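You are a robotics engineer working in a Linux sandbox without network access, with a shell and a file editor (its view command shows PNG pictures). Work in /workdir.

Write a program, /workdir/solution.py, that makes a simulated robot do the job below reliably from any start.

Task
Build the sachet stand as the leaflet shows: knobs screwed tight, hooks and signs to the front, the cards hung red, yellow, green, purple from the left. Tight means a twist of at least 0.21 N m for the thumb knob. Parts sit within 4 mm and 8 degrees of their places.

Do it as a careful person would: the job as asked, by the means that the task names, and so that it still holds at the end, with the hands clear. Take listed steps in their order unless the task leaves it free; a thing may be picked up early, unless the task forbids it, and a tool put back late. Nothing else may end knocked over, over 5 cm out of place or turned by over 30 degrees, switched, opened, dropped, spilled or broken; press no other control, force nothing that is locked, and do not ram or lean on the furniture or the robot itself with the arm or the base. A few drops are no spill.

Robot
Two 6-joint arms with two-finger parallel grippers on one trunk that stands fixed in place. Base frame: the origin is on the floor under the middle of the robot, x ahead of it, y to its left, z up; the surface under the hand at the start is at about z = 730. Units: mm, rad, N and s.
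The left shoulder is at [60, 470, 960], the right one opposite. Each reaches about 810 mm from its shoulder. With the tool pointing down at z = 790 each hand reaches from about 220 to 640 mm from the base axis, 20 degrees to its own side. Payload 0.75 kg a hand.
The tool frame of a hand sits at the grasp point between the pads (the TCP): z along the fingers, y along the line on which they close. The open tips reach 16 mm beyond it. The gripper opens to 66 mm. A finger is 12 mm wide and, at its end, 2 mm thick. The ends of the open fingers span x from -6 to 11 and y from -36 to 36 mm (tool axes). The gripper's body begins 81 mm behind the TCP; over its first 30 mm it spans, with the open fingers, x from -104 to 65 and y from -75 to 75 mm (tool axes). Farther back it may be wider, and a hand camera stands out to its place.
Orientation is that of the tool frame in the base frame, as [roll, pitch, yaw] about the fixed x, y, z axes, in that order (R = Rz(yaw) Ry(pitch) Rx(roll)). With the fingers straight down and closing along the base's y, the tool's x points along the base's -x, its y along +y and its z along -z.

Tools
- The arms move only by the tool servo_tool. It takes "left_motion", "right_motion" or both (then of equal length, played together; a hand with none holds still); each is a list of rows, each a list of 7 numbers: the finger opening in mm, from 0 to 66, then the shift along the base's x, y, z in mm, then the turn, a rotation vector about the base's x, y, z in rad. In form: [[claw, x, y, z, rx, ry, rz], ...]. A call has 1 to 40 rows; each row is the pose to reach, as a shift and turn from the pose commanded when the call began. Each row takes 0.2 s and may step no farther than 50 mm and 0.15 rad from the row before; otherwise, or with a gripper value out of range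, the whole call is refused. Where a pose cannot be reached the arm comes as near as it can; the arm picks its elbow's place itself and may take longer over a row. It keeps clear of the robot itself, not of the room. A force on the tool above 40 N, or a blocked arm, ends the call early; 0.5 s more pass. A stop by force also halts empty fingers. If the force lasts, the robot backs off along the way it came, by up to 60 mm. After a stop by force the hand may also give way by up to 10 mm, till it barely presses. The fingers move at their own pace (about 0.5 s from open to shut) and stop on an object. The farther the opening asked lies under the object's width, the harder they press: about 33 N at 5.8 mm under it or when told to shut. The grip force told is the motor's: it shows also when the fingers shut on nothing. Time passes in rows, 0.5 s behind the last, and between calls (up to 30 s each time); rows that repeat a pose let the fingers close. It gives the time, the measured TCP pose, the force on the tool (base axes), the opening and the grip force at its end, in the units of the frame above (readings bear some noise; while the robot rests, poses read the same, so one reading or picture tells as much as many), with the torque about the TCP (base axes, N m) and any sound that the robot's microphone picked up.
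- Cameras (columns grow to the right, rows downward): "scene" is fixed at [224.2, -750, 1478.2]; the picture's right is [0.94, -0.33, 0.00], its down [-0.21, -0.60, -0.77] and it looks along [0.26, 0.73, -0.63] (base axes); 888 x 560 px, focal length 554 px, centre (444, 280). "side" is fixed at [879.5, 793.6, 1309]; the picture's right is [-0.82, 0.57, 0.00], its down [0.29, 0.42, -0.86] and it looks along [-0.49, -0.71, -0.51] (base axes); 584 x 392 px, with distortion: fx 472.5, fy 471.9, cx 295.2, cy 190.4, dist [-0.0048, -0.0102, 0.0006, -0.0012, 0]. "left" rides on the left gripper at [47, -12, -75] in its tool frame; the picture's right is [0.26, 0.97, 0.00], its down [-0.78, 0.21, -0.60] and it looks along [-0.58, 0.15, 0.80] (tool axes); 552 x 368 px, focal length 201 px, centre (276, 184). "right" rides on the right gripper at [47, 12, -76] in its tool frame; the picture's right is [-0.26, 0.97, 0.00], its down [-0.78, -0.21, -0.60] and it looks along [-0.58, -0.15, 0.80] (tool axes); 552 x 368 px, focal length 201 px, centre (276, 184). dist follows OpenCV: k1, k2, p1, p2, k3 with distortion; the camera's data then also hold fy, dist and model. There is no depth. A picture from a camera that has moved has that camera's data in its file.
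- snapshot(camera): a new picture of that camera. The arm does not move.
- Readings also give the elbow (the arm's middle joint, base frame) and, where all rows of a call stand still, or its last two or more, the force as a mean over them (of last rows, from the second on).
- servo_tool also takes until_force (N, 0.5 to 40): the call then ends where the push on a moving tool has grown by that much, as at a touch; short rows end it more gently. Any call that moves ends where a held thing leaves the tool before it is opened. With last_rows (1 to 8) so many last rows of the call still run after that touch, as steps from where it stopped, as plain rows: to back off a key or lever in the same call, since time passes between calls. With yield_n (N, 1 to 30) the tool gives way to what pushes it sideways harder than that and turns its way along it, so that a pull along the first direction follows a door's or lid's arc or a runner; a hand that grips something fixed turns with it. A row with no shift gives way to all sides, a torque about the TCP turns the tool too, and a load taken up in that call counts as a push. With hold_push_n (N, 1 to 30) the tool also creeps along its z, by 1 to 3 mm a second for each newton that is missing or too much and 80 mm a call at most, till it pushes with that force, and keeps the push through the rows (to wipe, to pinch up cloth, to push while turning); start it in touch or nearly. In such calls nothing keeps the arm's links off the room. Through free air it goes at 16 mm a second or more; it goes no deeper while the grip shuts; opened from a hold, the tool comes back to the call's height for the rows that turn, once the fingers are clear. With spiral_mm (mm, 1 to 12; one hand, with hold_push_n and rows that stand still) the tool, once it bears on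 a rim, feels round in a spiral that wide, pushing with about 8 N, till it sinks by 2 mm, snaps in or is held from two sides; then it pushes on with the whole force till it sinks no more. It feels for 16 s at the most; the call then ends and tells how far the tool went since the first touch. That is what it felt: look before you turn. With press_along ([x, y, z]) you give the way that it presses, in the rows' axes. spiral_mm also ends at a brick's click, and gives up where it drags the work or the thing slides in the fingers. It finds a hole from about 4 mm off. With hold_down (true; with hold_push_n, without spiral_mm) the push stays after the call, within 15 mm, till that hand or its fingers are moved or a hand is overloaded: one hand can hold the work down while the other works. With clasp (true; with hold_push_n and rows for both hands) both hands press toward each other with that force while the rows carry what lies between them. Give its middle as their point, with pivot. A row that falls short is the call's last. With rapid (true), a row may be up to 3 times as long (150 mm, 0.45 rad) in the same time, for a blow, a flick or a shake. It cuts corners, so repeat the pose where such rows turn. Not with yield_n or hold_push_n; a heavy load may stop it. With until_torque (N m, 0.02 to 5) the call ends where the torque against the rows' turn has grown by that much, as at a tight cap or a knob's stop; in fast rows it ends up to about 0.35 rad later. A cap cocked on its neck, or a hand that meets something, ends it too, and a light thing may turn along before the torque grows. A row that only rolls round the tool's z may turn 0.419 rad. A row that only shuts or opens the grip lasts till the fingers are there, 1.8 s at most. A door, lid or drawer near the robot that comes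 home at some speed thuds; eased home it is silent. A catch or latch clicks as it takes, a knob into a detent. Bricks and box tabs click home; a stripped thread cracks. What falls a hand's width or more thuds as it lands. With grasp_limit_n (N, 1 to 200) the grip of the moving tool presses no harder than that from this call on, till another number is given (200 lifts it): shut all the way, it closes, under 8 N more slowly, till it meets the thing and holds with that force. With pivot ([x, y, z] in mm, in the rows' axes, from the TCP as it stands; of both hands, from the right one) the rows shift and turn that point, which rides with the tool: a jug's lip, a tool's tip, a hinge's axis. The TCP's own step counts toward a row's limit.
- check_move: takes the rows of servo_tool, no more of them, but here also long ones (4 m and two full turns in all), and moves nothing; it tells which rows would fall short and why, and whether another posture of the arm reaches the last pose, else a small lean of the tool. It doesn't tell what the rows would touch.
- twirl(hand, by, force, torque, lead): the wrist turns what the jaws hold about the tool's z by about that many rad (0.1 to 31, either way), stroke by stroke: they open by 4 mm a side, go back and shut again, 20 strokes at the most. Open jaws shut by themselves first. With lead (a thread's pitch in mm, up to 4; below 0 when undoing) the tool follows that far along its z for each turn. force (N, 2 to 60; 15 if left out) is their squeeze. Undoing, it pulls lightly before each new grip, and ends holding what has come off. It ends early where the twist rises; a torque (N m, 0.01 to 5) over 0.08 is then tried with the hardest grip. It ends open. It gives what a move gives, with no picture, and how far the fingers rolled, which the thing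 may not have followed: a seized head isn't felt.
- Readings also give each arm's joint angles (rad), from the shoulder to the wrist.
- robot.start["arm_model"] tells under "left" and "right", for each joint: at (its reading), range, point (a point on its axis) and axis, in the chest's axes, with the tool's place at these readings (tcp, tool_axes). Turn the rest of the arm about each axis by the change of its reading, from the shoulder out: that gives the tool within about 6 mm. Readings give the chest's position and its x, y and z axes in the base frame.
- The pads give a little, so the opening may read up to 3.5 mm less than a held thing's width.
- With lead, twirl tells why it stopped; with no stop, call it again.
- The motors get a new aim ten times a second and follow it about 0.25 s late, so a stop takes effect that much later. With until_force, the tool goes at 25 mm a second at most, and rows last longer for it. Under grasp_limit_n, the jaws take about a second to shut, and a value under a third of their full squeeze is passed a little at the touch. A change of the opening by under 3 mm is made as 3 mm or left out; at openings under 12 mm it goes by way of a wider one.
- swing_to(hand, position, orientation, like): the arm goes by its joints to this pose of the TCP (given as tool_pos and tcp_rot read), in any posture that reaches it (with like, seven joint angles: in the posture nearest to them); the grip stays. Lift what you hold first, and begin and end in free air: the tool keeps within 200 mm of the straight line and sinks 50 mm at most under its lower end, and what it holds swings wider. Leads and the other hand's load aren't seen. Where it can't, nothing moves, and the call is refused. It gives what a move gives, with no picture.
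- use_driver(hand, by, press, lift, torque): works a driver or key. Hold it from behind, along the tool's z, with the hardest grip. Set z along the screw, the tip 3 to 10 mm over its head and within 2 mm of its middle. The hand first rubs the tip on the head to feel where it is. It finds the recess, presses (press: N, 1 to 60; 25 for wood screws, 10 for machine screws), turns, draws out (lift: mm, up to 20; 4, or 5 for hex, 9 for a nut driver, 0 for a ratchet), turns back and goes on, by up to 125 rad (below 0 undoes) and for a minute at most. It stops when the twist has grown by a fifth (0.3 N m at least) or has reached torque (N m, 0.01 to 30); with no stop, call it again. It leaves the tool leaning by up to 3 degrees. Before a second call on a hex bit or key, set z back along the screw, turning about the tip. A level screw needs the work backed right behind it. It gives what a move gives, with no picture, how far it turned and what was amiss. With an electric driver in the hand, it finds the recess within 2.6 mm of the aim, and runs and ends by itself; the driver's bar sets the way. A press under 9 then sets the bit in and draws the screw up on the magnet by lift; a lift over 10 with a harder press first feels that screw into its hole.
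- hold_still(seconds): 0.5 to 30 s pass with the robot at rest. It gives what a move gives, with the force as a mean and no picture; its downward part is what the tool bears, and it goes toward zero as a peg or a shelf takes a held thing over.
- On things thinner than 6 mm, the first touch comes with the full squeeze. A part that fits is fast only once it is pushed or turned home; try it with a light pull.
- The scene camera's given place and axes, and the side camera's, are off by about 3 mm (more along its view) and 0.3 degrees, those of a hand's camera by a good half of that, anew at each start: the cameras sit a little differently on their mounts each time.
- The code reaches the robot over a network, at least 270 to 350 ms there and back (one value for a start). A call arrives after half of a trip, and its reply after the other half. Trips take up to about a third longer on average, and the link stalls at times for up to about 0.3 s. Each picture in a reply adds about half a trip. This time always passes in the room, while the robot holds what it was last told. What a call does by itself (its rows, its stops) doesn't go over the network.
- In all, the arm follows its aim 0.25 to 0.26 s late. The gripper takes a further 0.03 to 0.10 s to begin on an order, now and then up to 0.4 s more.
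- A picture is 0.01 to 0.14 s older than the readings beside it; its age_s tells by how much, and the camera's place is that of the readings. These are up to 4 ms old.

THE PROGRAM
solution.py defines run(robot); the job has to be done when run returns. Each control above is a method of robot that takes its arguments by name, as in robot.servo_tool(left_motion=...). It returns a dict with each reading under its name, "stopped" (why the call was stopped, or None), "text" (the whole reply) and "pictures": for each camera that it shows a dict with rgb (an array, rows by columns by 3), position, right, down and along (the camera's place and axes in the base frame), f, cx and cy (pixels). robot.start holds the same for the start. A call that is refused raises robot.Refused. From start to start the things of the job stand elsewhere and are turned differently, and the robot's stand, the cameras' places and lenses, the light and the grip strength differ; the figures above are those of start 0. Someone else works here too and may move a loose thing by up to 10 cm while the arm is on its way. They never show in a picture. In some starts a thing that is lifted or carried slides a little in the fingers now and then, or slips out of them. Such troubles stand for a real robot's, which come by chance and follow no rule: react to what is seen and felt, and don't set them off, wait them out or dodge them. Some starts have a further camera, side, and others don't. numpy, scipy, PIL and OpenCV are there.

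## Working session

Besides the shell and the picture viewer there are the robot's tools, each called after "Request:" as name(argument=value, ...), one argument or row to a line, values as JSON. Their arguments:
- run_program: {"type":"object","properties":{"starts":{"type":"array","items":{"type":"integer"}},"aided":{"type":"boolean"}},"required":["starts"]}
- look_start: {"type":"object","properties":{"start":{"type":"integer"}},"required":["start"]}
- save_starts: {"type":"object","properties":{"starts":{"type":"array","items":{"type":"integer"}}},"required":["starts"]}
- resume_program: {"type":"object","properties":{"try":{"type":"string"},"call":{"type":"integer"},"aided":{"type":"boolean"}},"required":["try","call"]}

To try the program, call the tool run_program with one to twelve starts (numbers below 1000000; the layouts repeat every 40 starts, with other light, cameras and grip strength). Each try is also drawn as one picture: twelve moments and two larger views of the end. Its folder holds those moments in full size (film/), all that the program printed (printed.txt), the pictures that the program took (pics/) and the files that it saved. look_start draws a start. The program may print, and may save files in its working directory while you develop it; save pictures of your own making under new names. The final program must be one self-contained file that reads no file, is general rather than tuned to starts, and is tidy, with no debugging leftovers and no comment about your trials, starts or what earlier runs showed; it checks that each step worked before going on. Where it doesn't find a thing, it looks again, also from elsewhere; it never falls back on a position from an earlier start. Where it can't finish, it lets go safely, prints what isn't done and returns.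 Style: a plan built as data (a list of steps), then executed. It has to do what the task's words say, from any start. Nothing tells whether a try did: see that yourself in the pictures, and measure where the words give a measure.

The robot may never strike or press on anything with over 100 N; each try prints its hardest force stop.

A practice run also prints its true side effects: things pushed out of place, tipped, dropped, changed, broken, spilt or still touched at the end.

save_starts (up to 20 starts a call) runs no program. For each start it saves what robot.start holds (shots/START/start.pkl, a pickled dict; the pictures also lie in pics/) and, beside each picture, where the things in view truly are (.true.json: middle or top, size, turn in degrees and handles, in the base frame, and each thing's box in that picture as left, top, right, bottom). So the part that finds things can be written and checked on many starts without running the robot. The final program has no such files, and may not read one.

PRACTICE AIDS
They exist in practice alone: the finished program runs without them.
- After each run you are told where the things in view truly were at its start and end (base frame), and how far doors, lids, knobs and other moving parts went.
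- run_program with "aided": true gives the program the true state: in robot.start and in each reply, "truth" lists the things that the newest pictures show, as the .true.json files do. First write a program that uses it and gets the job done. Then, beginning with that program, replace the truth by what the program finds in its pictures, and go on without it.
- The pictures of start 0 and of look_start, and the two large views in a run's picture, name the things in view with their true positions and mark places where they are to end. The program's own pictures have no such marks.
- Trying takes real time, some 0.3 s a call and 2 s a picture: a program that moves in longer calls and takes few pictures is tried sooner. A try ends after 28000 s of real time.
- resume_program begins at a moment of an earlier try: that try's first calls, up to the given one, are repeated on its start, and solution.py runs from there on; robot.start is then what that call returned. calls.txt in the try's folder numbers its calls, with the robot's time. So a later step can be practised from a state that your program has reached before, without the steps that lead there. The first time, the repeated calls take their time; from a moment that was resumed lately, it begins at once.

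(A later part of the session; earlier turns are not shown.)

```bash
cd /workdir; ls; wc -l src/*.py; ls runs | tail -15
```

```text
G
H
L
O
build.py
dev
mont.py
pics
runs
shots
solution.py
src
start0
summ.py
v
   102 src/a_maths.py
    76 src/b_kinematics.py
   144 src/c_shape.py
   127 src/d_parts.py
   121 src/e_picture.py
   345 src/f_estimate.py
   146 src/g_arm.py
   318 src/h_cell.py
   454 src/i_find.py
    80 src/j_hands.py
   225 src/k_foot.py
   271 src/l_seat.py
   142 src/m_ways.py
    43 src/n_bar.py
    89 src/o_knobs.py
    71 src/p_cards.py
   268 src/z_job.py
  3022 total
046_start57
046_start58
046_start59
046_start60
046_start61
047_start63
047_start64
047_start65
047_start66
047_start67
047_start68
047_start70
047_start71
047_start73
047_start74
```

```bash
cd /workdir; cat src/o_knobs.py; cat src/z_job.py
```

```text
# ---------------------------------------------------------------- the knobs

PITCH, LEAD_IN, THREAD = 1.25, 5.0, 6.9
BITING, TIGHT = 0.25, 0.45
KNOB_PERCHES = [Seat("bar", flat(x, -2, BAR_THICKNESS, k * np.pi / 2), 0, play=(2, 0.5, 0.3, 8), skill="set_down")
                for x in (-108, -62, 0, 62, 108) for k in range(4)]


def knob_seats(post):
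    return [Seat(post, flat(0, 0, STUD_TOP - LEAD_IN, k * np.pi / 2), LEAD_IN, rub=(3.5, 3.5), press=3, dip=3, force=5,
                 play=(0.5, 1, 1.5, 4)) for k in range(4)]


class KnobWork(BarWork):
    def knob_gap(self, name):
        return self.estimate.relative(name, "bar")[2, 3] - BAR_THICKNESS

    def straddle(self, name):
        """Puts the fingers of the better placed hand round a knob, on its axis and with the wrist wound back."""
        frame = self.estimate.frames[name]
        frame.base = frame.base @ pose(R=Rotation.align_vectors([self.pose(name)[2, :3]], [Z])[0].as_matrix())
        height = 20.0 - self.knob_gap(name)
        options = []
        for hand in HANDS:
            obstacles = self.obstacles(hand, [name, OTHER[hand]])
            for grip in (pose((0, 0, height), Rz(k * np.pi / 4) @ DOWN) for k in range(8)):
                q = self.arms[hand].solve(self.pose(name) @ grip)
                options.append((self.strain(hand, self.pose(name) @ grip, 42, obstacles) + 40 * abs(SIDE[hand] * q[5] + 2.42), hand, grip))
        cost, hand, grip = min(options, key=lambda option: option[0])
        if cost == np.inf:
            raise Trouble(f"no hand can turn the {name}")
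        self.park(OTHER[hand])
        self.reach_for(hand, name, grip, 42)
        return hand

    def wind(self, hand, room, free):
        """Turns a gripped knob by one stroke, freely at first and then in short steps. Tells whether it has come to a stop.

        The twist that is read includes the wrist's friction, and a weak grip rides over the knob's corners before it reads much.
        """
        arm, bites = self.arms[hand], 0
        end = SIDE[hand] * arm.q[5] + room
        if free > 0.5:
            self.roll(hand, min(free, room), until_torque=0.2)
        for _ in range(30):
            left = end - SIDE[hand] * arm.q[5]
            if bites > 1 or left < 0.07:
                break
            slipped = self.roll(hand, min(0.14 if bites else 0.26, left))
            bites += sum([arm.twist > BITING, arm.twist > TIGHT, bool(slipped and bites)])
        if arm.twist > 0.15:
            self.roll(hand, -arm.twist / STIFFNESS[5] * 1000)
        return bites > 1

    def unscrew(self, hand, angle):
        while angle > 0:
            way = min(angle, SIDE[hand] * self.arms[hand].q[5] + HIGHEST[5] - 0.12)
            self.fingers(hand, 0)
            self.roll(hand, -way)
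            self.fingers(hand, 42)
            angle -= way
            if angle > 0:
                self.roll(hand, 1.5 * np.pi)

    def screw(self, name):
        """Screws a knob down until it stops. If it stops above the bar it has caught askew, and is turned back."""
        hand = self.straddle(name)
        arm, turned = self.arms[hand], 0.0
        start = arm.q[5]
        room = (HIGHEST[5] - 0.12 - SIDE[hand] * start) // (np.pi / 4) * np.pi / 4
        for _ in range(16):
            if not 24 < self.fingers(hand, 0) < 31:
                raise Trouble(f"the fingers did not close on the {name}")
            stopped = self.wind(hand, room, min(self.knob_gap(name) - 0.55, THREAD - turned / (2 * np.pi) * PITCH) / PITCH * 2 * np.pi)
            stroke = SIDE[hand] * (arm.q[5] - start)
            turned += stroke
            self.fingers(hand, 42)
            if not stopped:
                self.roll(hand, -np.round(stroke / (np.pi / 4)) * np.pi / 4)
            self.estimate.loosen(name, spread(0.1, 0.1, 1.2, 10))
            self.look(hand, [name, "bar"])
            if stopped and self.knob_gap(name) > 3.5:
                self.unscrew(hand, turned + 0.5)
                raise Trouble(f"the {name} has caught askew")
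            if stopped:
                return self.back_off(hand, name)
        raise Trouble(f"the {name} does not get tight")


# ---------------------------------------------------------------- the job

LEFT, RIGHT = 0, 1


@dataclass
class Errand:
    """A part on its way: the hand and the grip that carry it, and the seat that it goes to next."""
    name: str
    hand: str
    grip: int
    seat: Seat
    tries: int = 0
    delivered: bool = False


class Job(CardWork):
    def __init__(self, robot):
        super().__init__(robot)
        self.fitted, self.seats, self.shunned, self.errand = {}, {}, [], None

    def spare(self, kind):
        return [n for n in self.things() if kind_of(n) == kind and n not in self.fitted.values()]

    def unsettle(self):
        """Whatever was touched may have given way a little; the frame sways in its sockets and the hooks rock in their holes."""
        for name, seat in self.seats.items():
            if kind_of(name) == "hook":
                self.presume(name, seat)
        for name in BASES:
            self.estimate.loosen(name, spread(0.5, 0, 0, 0.15))
        if "bar" in self.fitted:
            self.estimate.loosen("bar", spread(1.5, 0.1, 0.1, 0.3))
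            for side in (LEFT, RIGHT):
                self.estimate.loosen(self.fitted["post", side], spread(0, 0.4, 0, 0), pose(POST_LENGTH * Z))

    def hook_under(self, name):
        parent = self.estimate.frames[name].parent
        return parent if parent and kind_of(parent) == "hook" else None

    def freed(self, name):
        """The pose in which a part has come free of where it is."""
        if self.hook_under(name):
            return self.pose(name) @ card_seat(self.hook_under(name)).approach(22)
        return shifted(self.pose(name), (KINDS[kind_of(name)].snug + 8) * Z)

    def pick_up(self, names, goals, relays):
        """Takes the part that has the easiest way."""
        ways = {n: self.way_for(n, self.freed(n), goals, relays, self.shunned) for n in ([self.errand.name] if self.errand else names)}
        name = min(ways, key=lambda n: ways[n][0])
        if ways[name][0] == np.inf:
            raise Trouble(f"no hand can take the {name} to its place")
        (hand, number, seat), kind, hook = ways[name][1][0], KINDS[kind_of(name)], self.hook_under(name)
        self.errand = Errand(name, hand, number, seat)
        self.shunned.append((name, hand, number))
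        self.park(OTHER[hand])
        self.unsettle()
        home = Seat(self.estimate.frames[name].parent, self.estimate.frames[name].base, kind.snug)
        self.take(hand, name, kind.grips[number])
        try:
            self.unhang(hand, hook) if hook else self.lift(hand, kind.snug, 25)
        except Stuck:
            self.let_go(hand, home)
            raise
        if name == "bar":
            self.watch(hand, [], ("scene", "side"))

    def handiest(self, hand, seats):
        """The seat that suits the arm best with the part as it is held, if any does."""
        arm, obstacles = self.arms[hand], self.obstacles(hand, [OTHER[hand]])
        strains = [seat.toll + sum(self.strain(hand, self.tool_for(hand, seat.frame(self.estimate) @ seat.approach(height)), arm.gap + 16, obstacles)
                       for height in (10, 24)) for seat in seats]
        return seats[int(np.argmin(strains))] if min(strains, default=np.inf) < np.inf else None

    def bring(self, role, names, goals, relays):
        """Takes one of these parts to one of the goals. It goes on from wherever an earlier attempt left the part.

        A part that will not go into its seat is left somewhere else, to be taken with another grip.
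        """
        if ("post", RIGHT) not in self.fitted and norm(self.foot_state()[:2] - self.station[:2]) > 25:
            self.bring_foot()
        for _ in range(6):
            if len(self.free_hands()) == 2:
                if self.errand and self.errand.delivered and self.still_seated(self.errand.name, self.errand.seat):
                    return self.tick_off(role)
                self.pick_up(names, goals, relays)
            errand = self.errand
            errand.tries += 1
            if errand.tries > 2 - self.turned_in(errand.hand):
                elsewhere = [seat for seat in relays(errand.name) + goals if not seat.shares(errand.seat)]
                errand.seat, errand.tries = self.handiest(errand.hand, elsewhere) or errand.seat, 1
                self.shunned += [(errand.name, errand.hand, errand.grip)] * 2
            self.unsettle()
            getattr(self, errand.seat.skill)(errand.hand, errand.seat)
            errand.delivered = any(map(errand.seat.shares, goals))
            self.let_go(errand.hand, errand.seat)
            if errand.delivered:
                return self.tick_off(role)
        raise Trouble(f"the {self.errand.name} does not get to its place")

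    def still_seated(self, name, seat):
        """Takes another look at a part that did not seem to sit in its seat; only clear evidence counts against it."""
        if self.refound != name:
            self.refind(name)
        found, evidence, sits = self.estimate.save(), self.borne_out(name, self.views), self.sits(name, seat)
        self.presume(name, seat)
        if sits or self.borne_out(name, self.views) > max(evidence - 1.5, 0.6 * evidence):
            return True
        self.estimate.restore(found)
        return False

    def tick_off(self, role):
        name, seat = self.errand.name, self.errand.seat
        self.fitted[role], self.seats[name], self.errand, self.shunned, self.misses = name, seat, None, [], 0

    def vacant(self, seats):
        """Those of the seats that hold no part."""
        parts = np.array([self.pose(n)[:3, 3] for n in self.things() if n not in BASES])
        return [seat for seat in seats if norm(parts - seat.frame(self.estimate)[:3, 3], axis=1).min() > 14]

    def fit_sign(self, name):
        goals = [SIGN_SEATS[name]]
        self.bring(name, [name], goals, lambda name: self.vacant(rack_seats(goals, SIGN_RACKS[name], 14)))

    def fit_post(self, side):
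        goals = socket_seats(side)
        self.bring(("post", side), self.spare("post"), goals, lambda name: self.vacant(socket_seats(LEFT) * side + rack_seats(goals, POST_RACK, 35)))

    def fit_bar(self):
        self.bring("bar", ["bar"], [stud_seat(SOCKETS[RIGHT][0])], self.free_places)
        for side in (LEFT, RIGHT):
            post = self.fitted["post", side]
            R = self.estimate.relative(post, "bar")[:3, :3]
            self.estimate.put(post, "bar", pose((SOCKETS[side][0], 0, 0), R) @ pose(-POST_LENGTH * Z), np.zeros(6))
            self.estimate.loosen(post, spread(0.4, 0.8, 0.2, 1.5), pose(POST_LENGTH * Z))

    def fit_knob(self, side):
        self.bring(("knob", side), self.spare("knob"), knob_seats(self.fitted["post", side]), lambda name: self.vacant(KNOB_PERCHES))

    def tighten(self, side):
        self.unsettle()
        self.screw(self.fitted["knob", side])

    def fit_hook(self, number):
        *holes, goal = [hole_seat("bar", x, HOOK_Y, BAR_THICKNESS) for x in HOOK_HOLES[:number + 1]]
        holes += [hole_seat("left tray", *guess.base[:3, 3]) for guess in HOOK_RACK]
        self.bring(("hook", number), self.spare("hook"), [goal], lambda name: self.vacant(holes) + self.side_places(name))

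    def side_places(self, name):
        """Other places for a hook that lies on its side."""
        rise = self.pose(name)[2, 0]
        return self.free_places(name, Ry(-np.sign(rise) * np.pi / 2)) if abs(rise) > 0.7 else []

    def fit_card(self, number):
        goal, *hooks = [card_seat(self.fitted["hook", n]) for n in range(number, 4)]
        self.bring(("card", number), [COLOURS[number] + " card"], [goal], lambda name: self.vacant(hooks))

    def inspect(self):
        """Looks the stand over for parts that have left their seats."""
        self.unsettle()
        self.look_afresh()
        middle = apply(self.pose("bar"), (0, -20, -40))
        self.view(middle, 300, [self.view(middle, 300, (), HANDS, X - Z)], HANDS, X - Z)
        loose = [name for name in self.seats if kind_of(name) in ("plate", "hook", "card", "header")]
        for name in [name for name in loose if self.borne_out(name, self.views[-2:]) < -1.5]:
            if not self.still_seated(name, self.seats[name]):
                raise Trouble(f"the {name} has left its place")

    def clear_hands(self):
        for hand in HANDS:
            self.park(hand)

    def withdraw(self, hand):
        """Takes the strain off a hand and draws it back from whatever it is near."""
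        arm = self.arms[hand]
        self.rest(hand)
        if not arm.held and arm.opening == 0:
            self.fingers(hand, float(np.clip(arm.gap + 16, 20, 66)))
        for _ in range(3 if arm.held == "bar" else 1):
            if self.clearance(hand, [arm.q], self.obstacles(hand))[0] > 12:
                return
            if not arm.held:
                self.slide(hand, backed(arm.true_pose(), 40))
            elif kind_of(arm.held) == "card":
                self.slide(hand, shifted(arm.true_pose(), -45 * self.pose(arm.held)[:3, 1]))
            else:
                self.lift(hand, KINDS[kind_of(arm.held)].snug)

    def recover(self, trouble):
        for hand in HANDS:
            self.withdraw(hand)
        self.witness = ()
        for name in set(BASES) & set(self.things()):
            self.estimate.loosen(name, NUDGE)
        self.look_afresh()
        if isinstance(trouble, Lost):
            self.refind(trouble.name)

    def put_aside(self, hand):
        """Sets the held part down on the free place that suits the arm best."""
        name = self.arms[hand].held
        seat = self.handiest(hand, self.free_places(name))
        if seat:
            self.set_down(hand, seat)
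            self.fingers(hand, min(self.arms[hand].gap + 16, 66))
            self.release(hand, None)
            self.back_off(hand, name)

    def stand_down(self):
        """Lets go and takes the hands clear, as far as that can be done."""
        for action, hand in product((self.withdraw, self.put_aside, self.park), HANDS):
            if action != self.put_aside or self.arms[hand].held:
                with suppress(Trouble, self.robot.Refused):
                    action(hand)

    def carry_out(self, step):
        """Tries a step until it has worked; tells whether it has."""
        trouble = None
        for _ in range(step.attempts):
            try:
                if trouble:
                    self.recover(trouble)
                self.roll_call(self.snap("scene"))
                step.action(self, *step.arguments)
                return True
            except (Trouble, self.robot.Refused) as error:
                trouble = error
                print(f"{step.title}: {error}")
        return False


@dataclass
class Step:
    title: str
    action: callable
    arguments: tuple = ()
    attempts: int = 12


SIDES = {"right": RIGHT, "left": LEFT}
PLAN = [
    Step("find the trays and the foot", Job.find_bases),
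    Step("find the parts on the right tray", Job.survey_right_tray),
    Step("find the parts on the left tray", Job.survey_left_tray),
    Step("bring the foot within reach", Job.bring_foot),
    Step("put the price plate into its holder", Job.fit_sign, ("plate",)),
    *(Step(f"stand the {word} post in its socket", Job.fit_post, (side,)) for word, side in SIDES.items()),
    Step("lay the cross bar on the posts", Job.fit_bar),
    *(step for word, side in SIDES.items() for step in (Step(f"set the {word} knob on its stud", Job.fit_knob, (side,)),
                                                        Step(f"screw the {word} knob tight", Job.tighten, (side,)))),
    *(Step(f"put a hook into hole {number + 1}", Job.fit_hook, (number,)) for number in (3, 2, 1, 0)),
    *(Step(f"hang the {colour} card", Job.fit_card, (number,)) for number, colour in enumerate(COLOURS)),
    Step("put the header into the bar's slot", Job.fit_sign, ("header",)),
    Step("see that all parts have kept their places", Job.inspect, attempts=2),
    Step("take the hands clear", Job.clear_hands)]


def run(robot):
    job, steps = Job(robot), list(PLAN)
    while steps and job.carry_out(steps[0]):
        steps.pop(0)
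    if steps:
        job.stand_down()
        print("Not done:", "; ".join(step.title for step in steps))
    else:
        print("The stand is built.")
```

```bash
cd /workdir; wc -c src/*.py; cat src/g_arm.py src/h_cell.py
```

```text
  2273 src/a_maths.py
  3357 src/b_kinematics.py
  6861 src/c_shape.py
  6651 src/d_parts.py
  6251 src/e_picture.py
 18335 src/f_estimate.py
  7995 src/g_arm.py
 16008 src/h_cell.py
 24940 src/i_find.py
  3932 src/j_hands.py
 12680 src/k_foot.py
 15075 src/l_seat.py
  8274 src/m_ways.py
  2194 src/n_bar.py
  4154 src/o_knobs.py
  3350 src/p_cards.py
 12306 src/z_job.py
154636 total


# ---------------------------------------------------------------- one arm: its errors and its friction

OFFSET_DOUBT = rad([1.3, 1.3, 1.6, 3, 3, 3])
FLEX_DOUBT = rad([0, 1.0, 1.0, 0.8, 0.8, 0])
WANDER = rad([0.22, 0.22, 0.28, 0.5, 0.5, 0.5])
USUAL_FRICTION = rad([[0, 0, 0.15, 0], [0, 0, 0.3, 0.8], [0, 0, 0.2, 0.2], [0, 0, 0.15, 0], [0, 0, 0.17, 0], [0, 0, 0.1, 0]])
FRICTION_DOUBT = rad([[.04, 0, .07, 0], [.15, .8, .15, .5], [.12, .5, .1, .15], [.06, .25, .07, 0], [.08, .25, .07, 0], [.05, 0, .05, 0]])
SLIP = rad(0.17)
STIFFNESS = 1000.0 * np.array([150, 140, 150, 55, 60, 14])


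def read_pose(reading, hand):
    return pose(reading[hand + "_tool_pos"], Rotation.from_euler("xyz", reading[hand + "_tcp_rot"]).as_matrix())


def camera_pose(data):
    return pose(data["position"], Rotation.from_matrix(np.c_[data["right"], data["down"], data["along"]]).as_matrix())


class Arm:
    """The readings q are off from the true joint angles by errors that the pictures bring to light.

    A moving joint comes to rest short of its command by its sag, plus or minus its play. Both have a fixed part and
    one that grows with the load, and all four are learnt.
    """

    def __init__(self, hand, estimate, start):
        self.hand, self.tool, self.estimate = hand, hand + " tool", estimate
        self.columns = estimate.grow(np.r_[OFFSET_DOUBT, FLEX_DOUBT, WANDER, 1.5, 1.5, 1.5])
        self.errors = np.zeros(21)
        estimate.arms[self.tool] = self
        self.q, self.load = None, None
        self.read(start)
        self.command, self.in_step = read_pose(start, hand), False
        self.opening, self.held, self.taken, self.grasp = min(self.gap, 66.0), None, None, 0.0
        self.friction, self.friction_doubt = USUAL_FRICTION.copy(), np.array([np.diag(d ** 2) for d in FRICTION_DOUBT])
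        self.doubt_sag(0.6)

    def read(self, reading):
        angles = np.array(reading[self.hand + "_joint angles"])[[0, 1, 3, 4, 5, 6]]
        other = inverse(self.hand, read_pose(reading, self.hand))
        self.note(angles + (other - angles) / 2 * (np.abs(other - angles).max() < 0.01))
        self.gap, self.squeeze = reading[self.hand + "_finger_gap"], reading[self.hand + "_grasp_force"]
        self.force = np.array(reading[self.hand + "_wrist_force"])
        self.twist = -read_pose(reading, self.hand)[:3, 2] @ reading[self.hand + "_torque"]

    def note(self, q):
        """Takes a new reading; the farther the joints went, the less is known of their passing errors."""
        if self.q is not None:
            way = np.abs(q - self.q)
            keep = np.exp(-(way.sum() / 6 + way) / 1.2 - 0.04 * np.minimum(way / rad(0.5), 1) - 0.002)
            rows, P = slice(self.columns.start + 12, self.columns.start + 18), self.estimate.P
            P[rows] *= keep[:, None]
            P[:, rows] *= keep
            P[rows, rows] += np.diag(WANDER ** 2 * (1 - keep ** 2))
            self.errors[12:18] *= keep
        self.q, self.load = q, gravity_load(self.hand, q)

    def deviation(self, load, errors):
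        return errors[:6] + errors[6:12] * load + errors[12:18]

    def true_pose(self, step=None):
        errors = self.errors if step is None else self.errors + step[self.columns]
        return shifted(forward(self.hand, self.q + self.deviation(self.load, errors)), errors[18:])

    def twists(self):
        J = jacobian(self.hand, self.q + self.deviation(self.load, self.errors), -self.errors[18:])
        return np.hstack([J, J * self.load, J, np.eye(6)[:, :3]])

    def solve(self, T):
        """The readings at which the tool truly has this pose."""
        q = inverse(self.hand, shifted(T, -self.errors[18:]))
        return q - self.deviation(gravity_load(self.hand, q), self.errors)

    def pose_at(self, q):
        return shifted(forward(self.hand, q + self.deviation(gravity_load(self.hand, q), self.errors)), self.errors[18:])

    def boxes(self, q, gap):
        """The room that the arm truly takes at these readings; the gripper's boxes come first."""
        upper, fore, tool = links(self.hand, q + self.deviation(self.load, self.errors))[:3]
        parts = [placed(tool, gripper_boxes(gap)), placed(fore, FOREARM_BOXES), placed(upper, UPPER_ARM_BOXES)]
        if self.held:
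            parts.append(placed(tool @ self.estimate.relative(self.held, self.tool), SHAPES[self.held].boxes))
        return placed(pose(self.errors[18:]), np.concatenate(parts))

    def lead(self, q, way=0.0):
        """How far beyond these readings the command must lie for joints that go this way; for no way, to hold still."""
        load = gravity_load(self.hand, q)
        sag, loaded_sag, play, loaded_play = self.friction.T
        return sag + loaded_sag * load + way * np.maximum(play + loaded_play * np.abs(load), rad(0.04))

    def pressing(self, point, force):
        """What to add to the joint commands for a point of the tool to press with this force."""
        return jacobian(self.hand, self.q, apply(forward(self.hand, self.q), point))[:3].T @ force / STIFFNESS

    def doubt_sag(self, degrees):
        """Forgets the fixed part of the sag, which also stands for any error in the command that is on record."""
        self.friction[:, 0], self.friction_doubt[:, 0], self.friction_doubt[:, :, 0] = 0, 0, 0
        self.friction_doubt[:, 0, 0] = FRICTION_DOUBT[:, 0] ** 2 + rad(degrees) ** 2

    def commands(self, path):
        """Joint commands under which the readings follow a path, and the way each joint was going at its end."""
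        commands, way = [], np.zeros(6)
        steps = np.diff(path, axis=0, prepend=[self.q])
        moving = np.abs(steps).sum(0) > 0.6 * SLIP
        for q, step in zip(path, steps):
            way = np.where(moving & (np.abs(step) > 1e-5), np.sign(step), way)
            commands.append(q + self.lead(q, way))
        return commands, way

    def learn(self, before, command, way):
        """Corrects the friction figures by where a free move came to rest."""
        travel = self.q - before
        way = np.where((way == 0) & (np.abs(travel) > 0.4 * SLIP), np.sign(travel), way)
        drift = min(np.abs(travel).sum(), 1) * (1 if self.in_step else 5) + 0.15
        for j in range(6):
            C = self.friction_doubt[j] + np.diag([drift * FRICTION_DOUBT[j, 0], 0, 0.2 * FRICTION_DOUBT[j, 2], 0]) ** 2
            a = np.array([1, self.load[j], way[j], way[j] * abs(self.load[j])])
            misfit = command[j] - self.q[j] - a @ self.friction[j]
            if way[j] and (abs(travel[j]) > 0.4 * SLIP or misfit * way[j] > 0):
                gain = C @ a / (a @ C @ a + SLIP ** 2)
                self.friction[j] += gain * np.clip(misfit, -rad(2), rad(2))
                C = C - np.outer(gain, a @ C)
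            self.friction_doubt[j] = C
        if self.in_step:
            self.friction[:, 0] = np.clip(self.friction[:, 0], -2 * FRICTION_DOUBT[:, 0], 2 * FRICTION_DOUBT[:, 0])

    def fewest_joints(self, T, point, tolerance):
        """Readings that bring the tool near a close pose. Each joint that moves slips a little, so few are moved.

        The tolerance is a matrix that scales the misfit of the point and of the turn to one.
        """
        now = self.true_pose()
        wanted = tolerance @ np.r_[apply(T, point) - apply(now, point), difference(now, T)[1]]
        J = tolerance @ jacobian(self.hand, self.q, apply(forward(self.hand, self.q), point))
        best, least = np.zeros(6), wanted @ wanted
        for code in range(1, 64):
            chosen = np.array([code >> j & 1 for j in range(6)], bool)
            step = np.zeros(6)
            step[chosen] = np.linalg.solve(J[:, chosen].T @ J[:, chosen] + 1e-3 * np.eye(chosen.sum()), J[:, chosen].T @ wanted)
            cost = np.sum((wanted - J @ step) ** 2) + SLIP ** 2 * np.sum(J[:, chosen] ** 2)
            if cost < least and np.abs(step[chosen]).min() > 0.8 * SLIP:
                best, least = step, cost
        return self.q + best, float(np.sqrt(wanted @ wanted))


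# ---------------------------------------------------------------- moving and looking

STRAIGHT = 1.05
MOUNTING = spread(2.5, 0.25, 4.5)


class Trouble(Exception):
    """A step did not go as it should."""


class NoWay(Trouble):
    """An arm cannot get somewhere."""


class Stuck(Trouble):
    """A part does not come out of its seat."""


class Lost(Trouble):
    """A thing is not where it was taken to be."""

    def __init__(self, name, how="is not where it was"):
        super().__init__(f"the {name} {how}")
        self.name = name


def tolerance(across, along, tilt, spin=None, axis=Z):
    """A matrix that scales a misfit to one: mm across and along an axis, degrees away from it and about it."""
    lengthwise = np.outer(unit(axis), unit(axis))
    crosswise, out = np.eye(3) - lengthwise, np.zeros((6, 6))
    out[:3, :3] = crosswise / across + lengthwise / along
    out[3:, 3:] = crosswise / rad(tilt) + lengthwise / rad(tilt if spin is None else spin)
    return out


def between(A, B, share, point=(0, 0, 0)):
    """A pose on the way from A to B, along which a point that rides with them goes straight."""
    R = turn(share * difference(A, B)[1]) @ A[:3, :3]
    return pose((1 - share) * apply(A, point) + share * apply(B, point) - R @ np.asarray(point, float), R)


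class Cell:
    """The robot, and the estimate of it and of the things around it."""

    def __init__(self, robot):
        self.robot, self.estimate = robot, Estimate()
        self.arms = {hand: Arm(hand, self.estimate, robot.start) for hand in HANDS}
        self.grey, self.fixed, self.views, self.unsurveyed = {}, np.zeros((0, 5, 3)), [], set(TRAYS)
        self.random, self.overviews = np.random.default_rng(1), sorted(set(robot.start["pictures"]) - set(HANDS))
        for camera, data in robot.start["pictures"].items():
            self.grey[camera] = grey_level(data["rgb"])
            if camera in HANDS:
                self.calibrate(self.arms[camera], data)
            else:
                self.estimate.put(camera, None, camera_pose(data), MOUNTING)

    def calibrate(self, arm, data):
        """Finds where a hand's camera sits from the outline of that hand's fingers."""
        self.estimate.put(arm.hand, arm.tool, inv(arm.command) @ camera_pose(data), spread(1.6, 0.2, 2.3))
        self.estimate.put("fingers", arm.tool, np.eye(4), spread(0.15, 0.05), fingers_shape(arm.gap))
        fit = self.estimate.fit(Picture(arm.hand, data, self.grey[arm.hand]), ["fingers"])
        if fit.share > 0.6:
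            self.estimate.accept(fit)
        self.estimate.frames["fingers"].shape = None

    def pose(self, name):
        return self.estimate.pose(name)

    def things(self):
        return [name for name, frame in self.estimate.frames.items() if frame.shape and frame.shown]

    # ------------------------------------------------------------ commands

    def call(self, control, **arguments):
        reply = getattr(self.robot, control)(**arguments)
        for arm in self.arms.values():
            arm.read(reply)
        for hand, arm in self.arms.items():
            if arm.held and arm.opening == 0 and arm.gap < 0.4 * arm.grasp:
                self.lose_step(hand)
                raise Lost(self.release(hand, None), "slipped out of the fingers")
        return reply

    def release(self, hand, parent):
        arm = self.arms[hand]
        name, arm.held = arm.held, None
        self.estimate.attach(name, parent)
        return name

    def send(self, hand, commands, **options):
        """Plays joint commands, one a row; steps that are too long for a row are divided. Tells why it stopped early."""
        arm, poses = self.arms[hand], []
        for q in commands:
            last, T = poses[-1] if poses else arm.command, forward(hand, q)
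            shift, swing = difference(last, T)
            count = int(max(norm(shift) / 48, norm(swing) / 0.145)) + 1
            poses += [between(last, T, (i + 1) / count) for i in range(count)]
        for first in range(0, len(poses), 40):
            part = poses[first:first + 40]
            rows = [[float(v) for v in np.r_[(arm.opening, *difference(arm.command, T))]] for T in part]
            reply = self.call("servo_tool", **{hand + "_motion": rows}, **options)
            arm.command = part[-1]
            if reply["stopped"] or "out of reach" in reply["text"]:
                self.lose_step(hand)
                return reply["stopped"] or "it fell short"
        return None

    def lose_step(self, hand):
        """After a call that moved the command by itself, takes it to lie where the arm rests."""
        arm = self.arms[hand]
        arm.doubt_sag(1.0)
        arm.command, arm.in_step = forward(hand, arm.q), False

    def regain_step(self, hand):
        """Sets the command anew as a whole pose, the one that holds the arm where it is."""
        arm = self.arms[hand]
        sag = arm.lead(arm.q) - arm.friction[:, 0]
        T = forward(hand, arm.q + sag)
        try:
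            self.call("swing_to", hand=hand, position=T[:3, 3].tolist(), like=np.insert(arm.q, 2, 0).tolist(),
                      orientation=Rotation.from_matrix(T[:3, :3]).as_euler("xyz").tolist())
        except self.robot.Refused:
            return
        arm.command, arm.in_step = T, True
        arm.doubt_sag(0)

    def follow(self, hand, path):
        """Moves the readings along a path through free air, then eases the command so that the joints do not creep.

        An arm that is nearly straight reads its own friction as a large force; after such a stop it goes on more slowly.
        """
        arm = self.arms[hand]
        for _ in range(4):
            before, (commands, way) = arm.q, arm.commands(path)
            stopped = self.send(hand, [*commands, commands[-1], commands[-1], path[-1] + arm.lead(path[-1])])
            if not stopped:
                return arm.learn(before, commands[-1], way)
            if "force" not in stopped or arm.q[2] > STRAIGHT:
                break
            path = [arm.q, *path[min(np.abs(np.array(path) - arm.q).sum(1).argmin() + 1, len(path) - 1):]]
            path = [q for a, b in zip(path, path[1:]) for q in ([(a + b) / 2, b] if a[2] < STRAIGHT else [b])]
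        raise Trouble(f"the {hand} arm was stopped: {stopped}")

    def urge(self, hand, path, extra=0.0):
        """Follows a path as far as what the tool touches allows; the extra is added to the commands and stays."""
        commands = list(np.array(self.arms[hand].commands(path)[0]) + extra)
        return self.send(hand, commands + commands[-1:])

    def rest(self, hand, rows=1, **options):
        """Commands the arm to where it is, so that it presses on nothing; the fingers go to their opening."""
        arm = self.arms[hand]
        return self.send(hand, [arm.q + arm.lead(arm.q)] * rows, **options)

    def fingers(self, hand, opening, **options):
        arm = self.arms[hand]
        arm.opening = opening
        self.call("servo_tool", **{hand + "_motion": [[float(opening), 0, 0, 0, 0, 0, 0]] * 2}, **options)
        return arm.gap

    def roll(self, hand, angle, **options):
        """Turns the tool about its own axis by the wrist's last joint alone. Tells why it stopped early."""
        arm = self.arms[hand]
        count = int(abs(angle) / (0.4 if arm.in_step else 0.14)) + 1
        rows = [[float(v) for v in np.r_[arm.opening, 0, 0, 0, angle * (i + 1) / count * arm.command[:3, 2]]] for i in range(count)]
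        reply = self.call("servo_tool", **{hand + "_motion": (rows + rows[-1:])[:40]}, **options)
        arm.command = arm.command @ pose(R=Rz(angle * min(40 / count, 1)))
        if reply["stopped"]:
            self.lose_step(hand)
        return reply["stopped"]

    def line(self, hand, T, pace=12.0, point=(0, 0, 0)):
        """Readings along the straight way to a true pose, pace mm apart."""
        arm = self.arms[hand]
        now = arm.true_pose()
        count = int(max(norm(apply(T, point) - apply(now, point)) / pace, norm(difference(now, T)[1]) / (0.006 * pace))) + 1
        path = [arm.solve(between(now, T, (i + 1) / count, point)) for i in range(count)]
        if min(map(joint_room, path)) < -0.02 or np.abs(np.diff([arm.q, *path], axis=0)).max() > 0.6:
            raise NoWay(f"the {hand} arm cannot go straight there")
        return path

    def slide(self, hand, T, pace=12.0, point=(0, 0, 0)):
        self.follow(hand, self.line(hand, T, pace, point))

    def settle(self, hand, T, within, point=(0, 0, 0), tries=5):
        """Nudges the tool toward a close pose until its misfit is within the tolerance; gives the misfit that is left."""
        arm = self.arms[hand]
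        for attempt in range(tries + 1):
            q, misfit = arm.fewest_joints(T, point, within)
            if misfit < 1 or attempt == tries or np.array_equal(q, arm.q):
                return misfit
            count = int(np.abs(q - arm.q).max() / rad(2.5)) + 1
            self.follow(hand, np.linspace(arm.q, q, count + 1)[1:])

    # ------------------------------------------------------------ keeping clear

    def obstacles(self, hand, ignore=()):
        other = self.arms[OTHER[hand]]
        skip = {*ignore, self.arms[hand].held, other.held}
        parts = [placed(self.pose(n), SHAPES[n].boxes) for n in self.things() if n not in skip]
        parts += [placed(self.pose(n), FULL_RACKS[n]) for n in self.things() if n in self.unsurveyed]
        return np.concatenate([TRUNK, self.fixed, *parts, *([] if other.hand in skip else [other.boxes(other.q, other.gap)])])

    def clearance(self, hand, path, obstacles, gap=None):
        """The least distance from the obstacles at each point of a path."""
        arm = self.arms[hand]
        boxes = np.concatenate([arm.boxes(q, arm.gap if gap is None else gap) for q in path])
        return separation(boxes, obstacles).reshape(len(path), -1).min(1)

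    def route(self, hand, goal):
        """Corners of a short way in joint space that keeps its distance, less so near ends that lie closer than that."""
        arm, obstacles, nodes, verdicts = self.arms[hand], self.obstacles(hand), [self.arms[hand].q, goal], {}
        wider = np.zeros(len(arm.boxes(goal, arm.gap)))
        if arm.held:
            wider[len(SLACK):] = 0.05 * np.ptp(corners(SHAPES[arm.held].boxes).reshape(-1, 3), axis=0).max()

        def survey(path):
            boxes = np.concatenate([arm.boxes(q, arm.gap) for q in path])
            return corners(boxes)[:, ::7].reshape(len(path), -1, 2, 3), separation(boxes, obstacles, 56.0).reshape(len(path), -1)

        def clear(path):
            places, room = survey(path)
            away = norm(places[:, None] - ends, axis=4).max(3)
            needed = (np.minimum(room_at_ends - 2, margin / 2.5) + margin / 160 * np.maximum(away - 15, 0)).min(1)
            return bool(np.all(room >= np.minimum(needed, margin * (1 + wider / 38))))

        def passable(i, j):
            if (i, j) not in verdicts:
                path = np.linspace(nodes[i], nodes[j], int(lengths[i, j] / 25) + 2)
                verdicts[i, j] = verdicts[j, i] = all(clear(path[k::4]) for k in (2, 0, 1, 3))
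                lengths[i, j] = lengths[j, i] = lengths[i, j] * verdicts[i, j]
            return verdicts[i, j]

        def detour():
            q = nodes[0] + np.clip(self.random.uniform(-1, 2), 0, 1) * (goal - nodes[0])
            T = arm.pose_at(self.random.choice(nodes) if self.random.random() < 0.3 else q)
            ways = [Z, -T[:3, 2], *(self.random.normal(size=(2, 3)) * 0.7 + Z + unit((shoulder(hand) - T[:3, 3]) * [1, 1, 0]) / 2)]
            return arm.solve(shifted(T, 320 / 12 ** self.random.random() * unit(self.random.choice(ways))))

        ends, room_at_ends = survey(nodes)
        for margin in (38, 38, 38, 28, 20, 14, 10):
            verdicts = {leg: verdict for leg, verdict in verdicts.items() if verdict or margin == 38}
            lengths = np.abs(np.array(nodes)[:, None] - nodes) @ [600, 600, 450, 200, 200, 120] + 80
            for leg in verdicts:
                lengths[leg] *= verdicts[leg]
            while (toward := dijkstra(lengths, indices=1, return_predecessors=True)[1])[0] >= 0:
                way = [0]
                while way[-1] != 1:
                    way.append(toward[way[-1]])
                if all(passable(*leg) for leg in sorted(zip(way, way[1:]), key=min)):
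                    return [nodes[i] for i in way[1:]]
            nodes += [q for q in (detour() for _ in range(70)) if joint_room(q) > 0.02 and clear([q])]
        raise NoWay(f"no clear way for the {hand} arm")

    def travel(self, hand, T, pace=40.0):
        """Takes the tool to a true pose by a clear way."""
        arm = self.arms[hand]
        goal = arm.solve(T)
        if joint_room(goal) < 0:
            raise NoWay(f"the {hand} arm does not reach there")
        if not arm.in_step and self.clearance(hand, [arm.q], self.obstacles(hand))[0] > 20:
            self.regain_step(hand)
        path = [arm.q]
        for corner in self.route(hand, goal):
            a, b = path[-1], corner
            if np.abs(b - a).max() > 1e-6:
                dense = np.array([forward(hand, q) for q in np.linspace(a, b, 9)])
                steps = np.array([list(map(norm, difference(A, B))) for A, B in zip(dense, dense[1:])]).sum(0)
                count = int(1.25 * max(steps[0] / pace, steps[1] / (0.0033 * pace))) + 1
                share = np.linspace(0, 1, count + 1)[1:]
                path += list(a + np.outer(share - 0.12 * np.sin(2 * np.pi * share), b - a))
        self.follow(hand, path[1:] or [goal])

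    # ------------------------------------------------------------ pictures

    def snap(self, camera):
        """A new picture. The fixed cameras see the same again and again, which must not make them any surer."""
        if camera in self.overviews:
            self.estimate.loosen(camera, 0.25 * MOUNTING)
        return self.picture(camera, self.robot.snapshot(camera=camera)["pictures"][camera])

    def picture(self, camera, data):
        return self.masked(Picture(camera, data, self.grey[camera]))

    def masked(self, picture):
        """The picture with the arms blocked out."""
        camera, eye, picture.blocked = picture.name, inv(self.pose(picture.name)), 0 * picture.blocked
        for hand, arm in self.arms.items():
            if hand == camera:
                hulls = [apply(arm.true_pose(), (np.array(h) + [0, arm.gap / 2, 0]) * [1, s, 1]) for h in FINGER_OUTLINES for s in (-1, 1)]
            else:
                boxes = arm.boxes(arm.q, arm.gap)[:len(gripper_boxes(0)) + 3]
                boxes[:, 4] += 2
                hulls = corners(boxes)
            for hull in hulls:
                points = apply(eye, hull)
                if hand == camera or points[:, 2].min() > 10:
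                    pixels = np.clip(picture.project(points), -9e3, 9e3).astype(np.int32)
                    cv2.fillConvexPoly(picture.blocked, cv2.convexHull(pixels), 1)
        picture.blocked = cv2.dilate(picture.blocked, np.ones((7, 7), np.uint8))
        return picture

    def look(self, camera, names, picture=None, least=0.45):
        """Fits the named things to a picture; those that it bears out correct the estimate. Gives the fit."""
        picture = picture or self.snap(camera)
        first = self.estimate.fit(picture, names)
        if first.merit < 0.6:
            first = max(first, self.estimate.fit(picture, names, 4), key=lambda fit: fit.merit)
        fit = first
        for _ in range(2):
            good = [n for n in fit.counts if fit.counts[n] >= 5 and fit.support[n] >= least]
            if len(good) == sum(count >= 5 for count in fit.counts.values()) or not good:
                break
            fit = self.estimate.fit(picture, good)
        if good and fit.merit > 0.51:
            self.estimate.accept(fit)
        return Fit(fit.step, fit.shrink, fit.surprise, {**first.support, **fit.support}, {**first.counts, **fit.counts})
```

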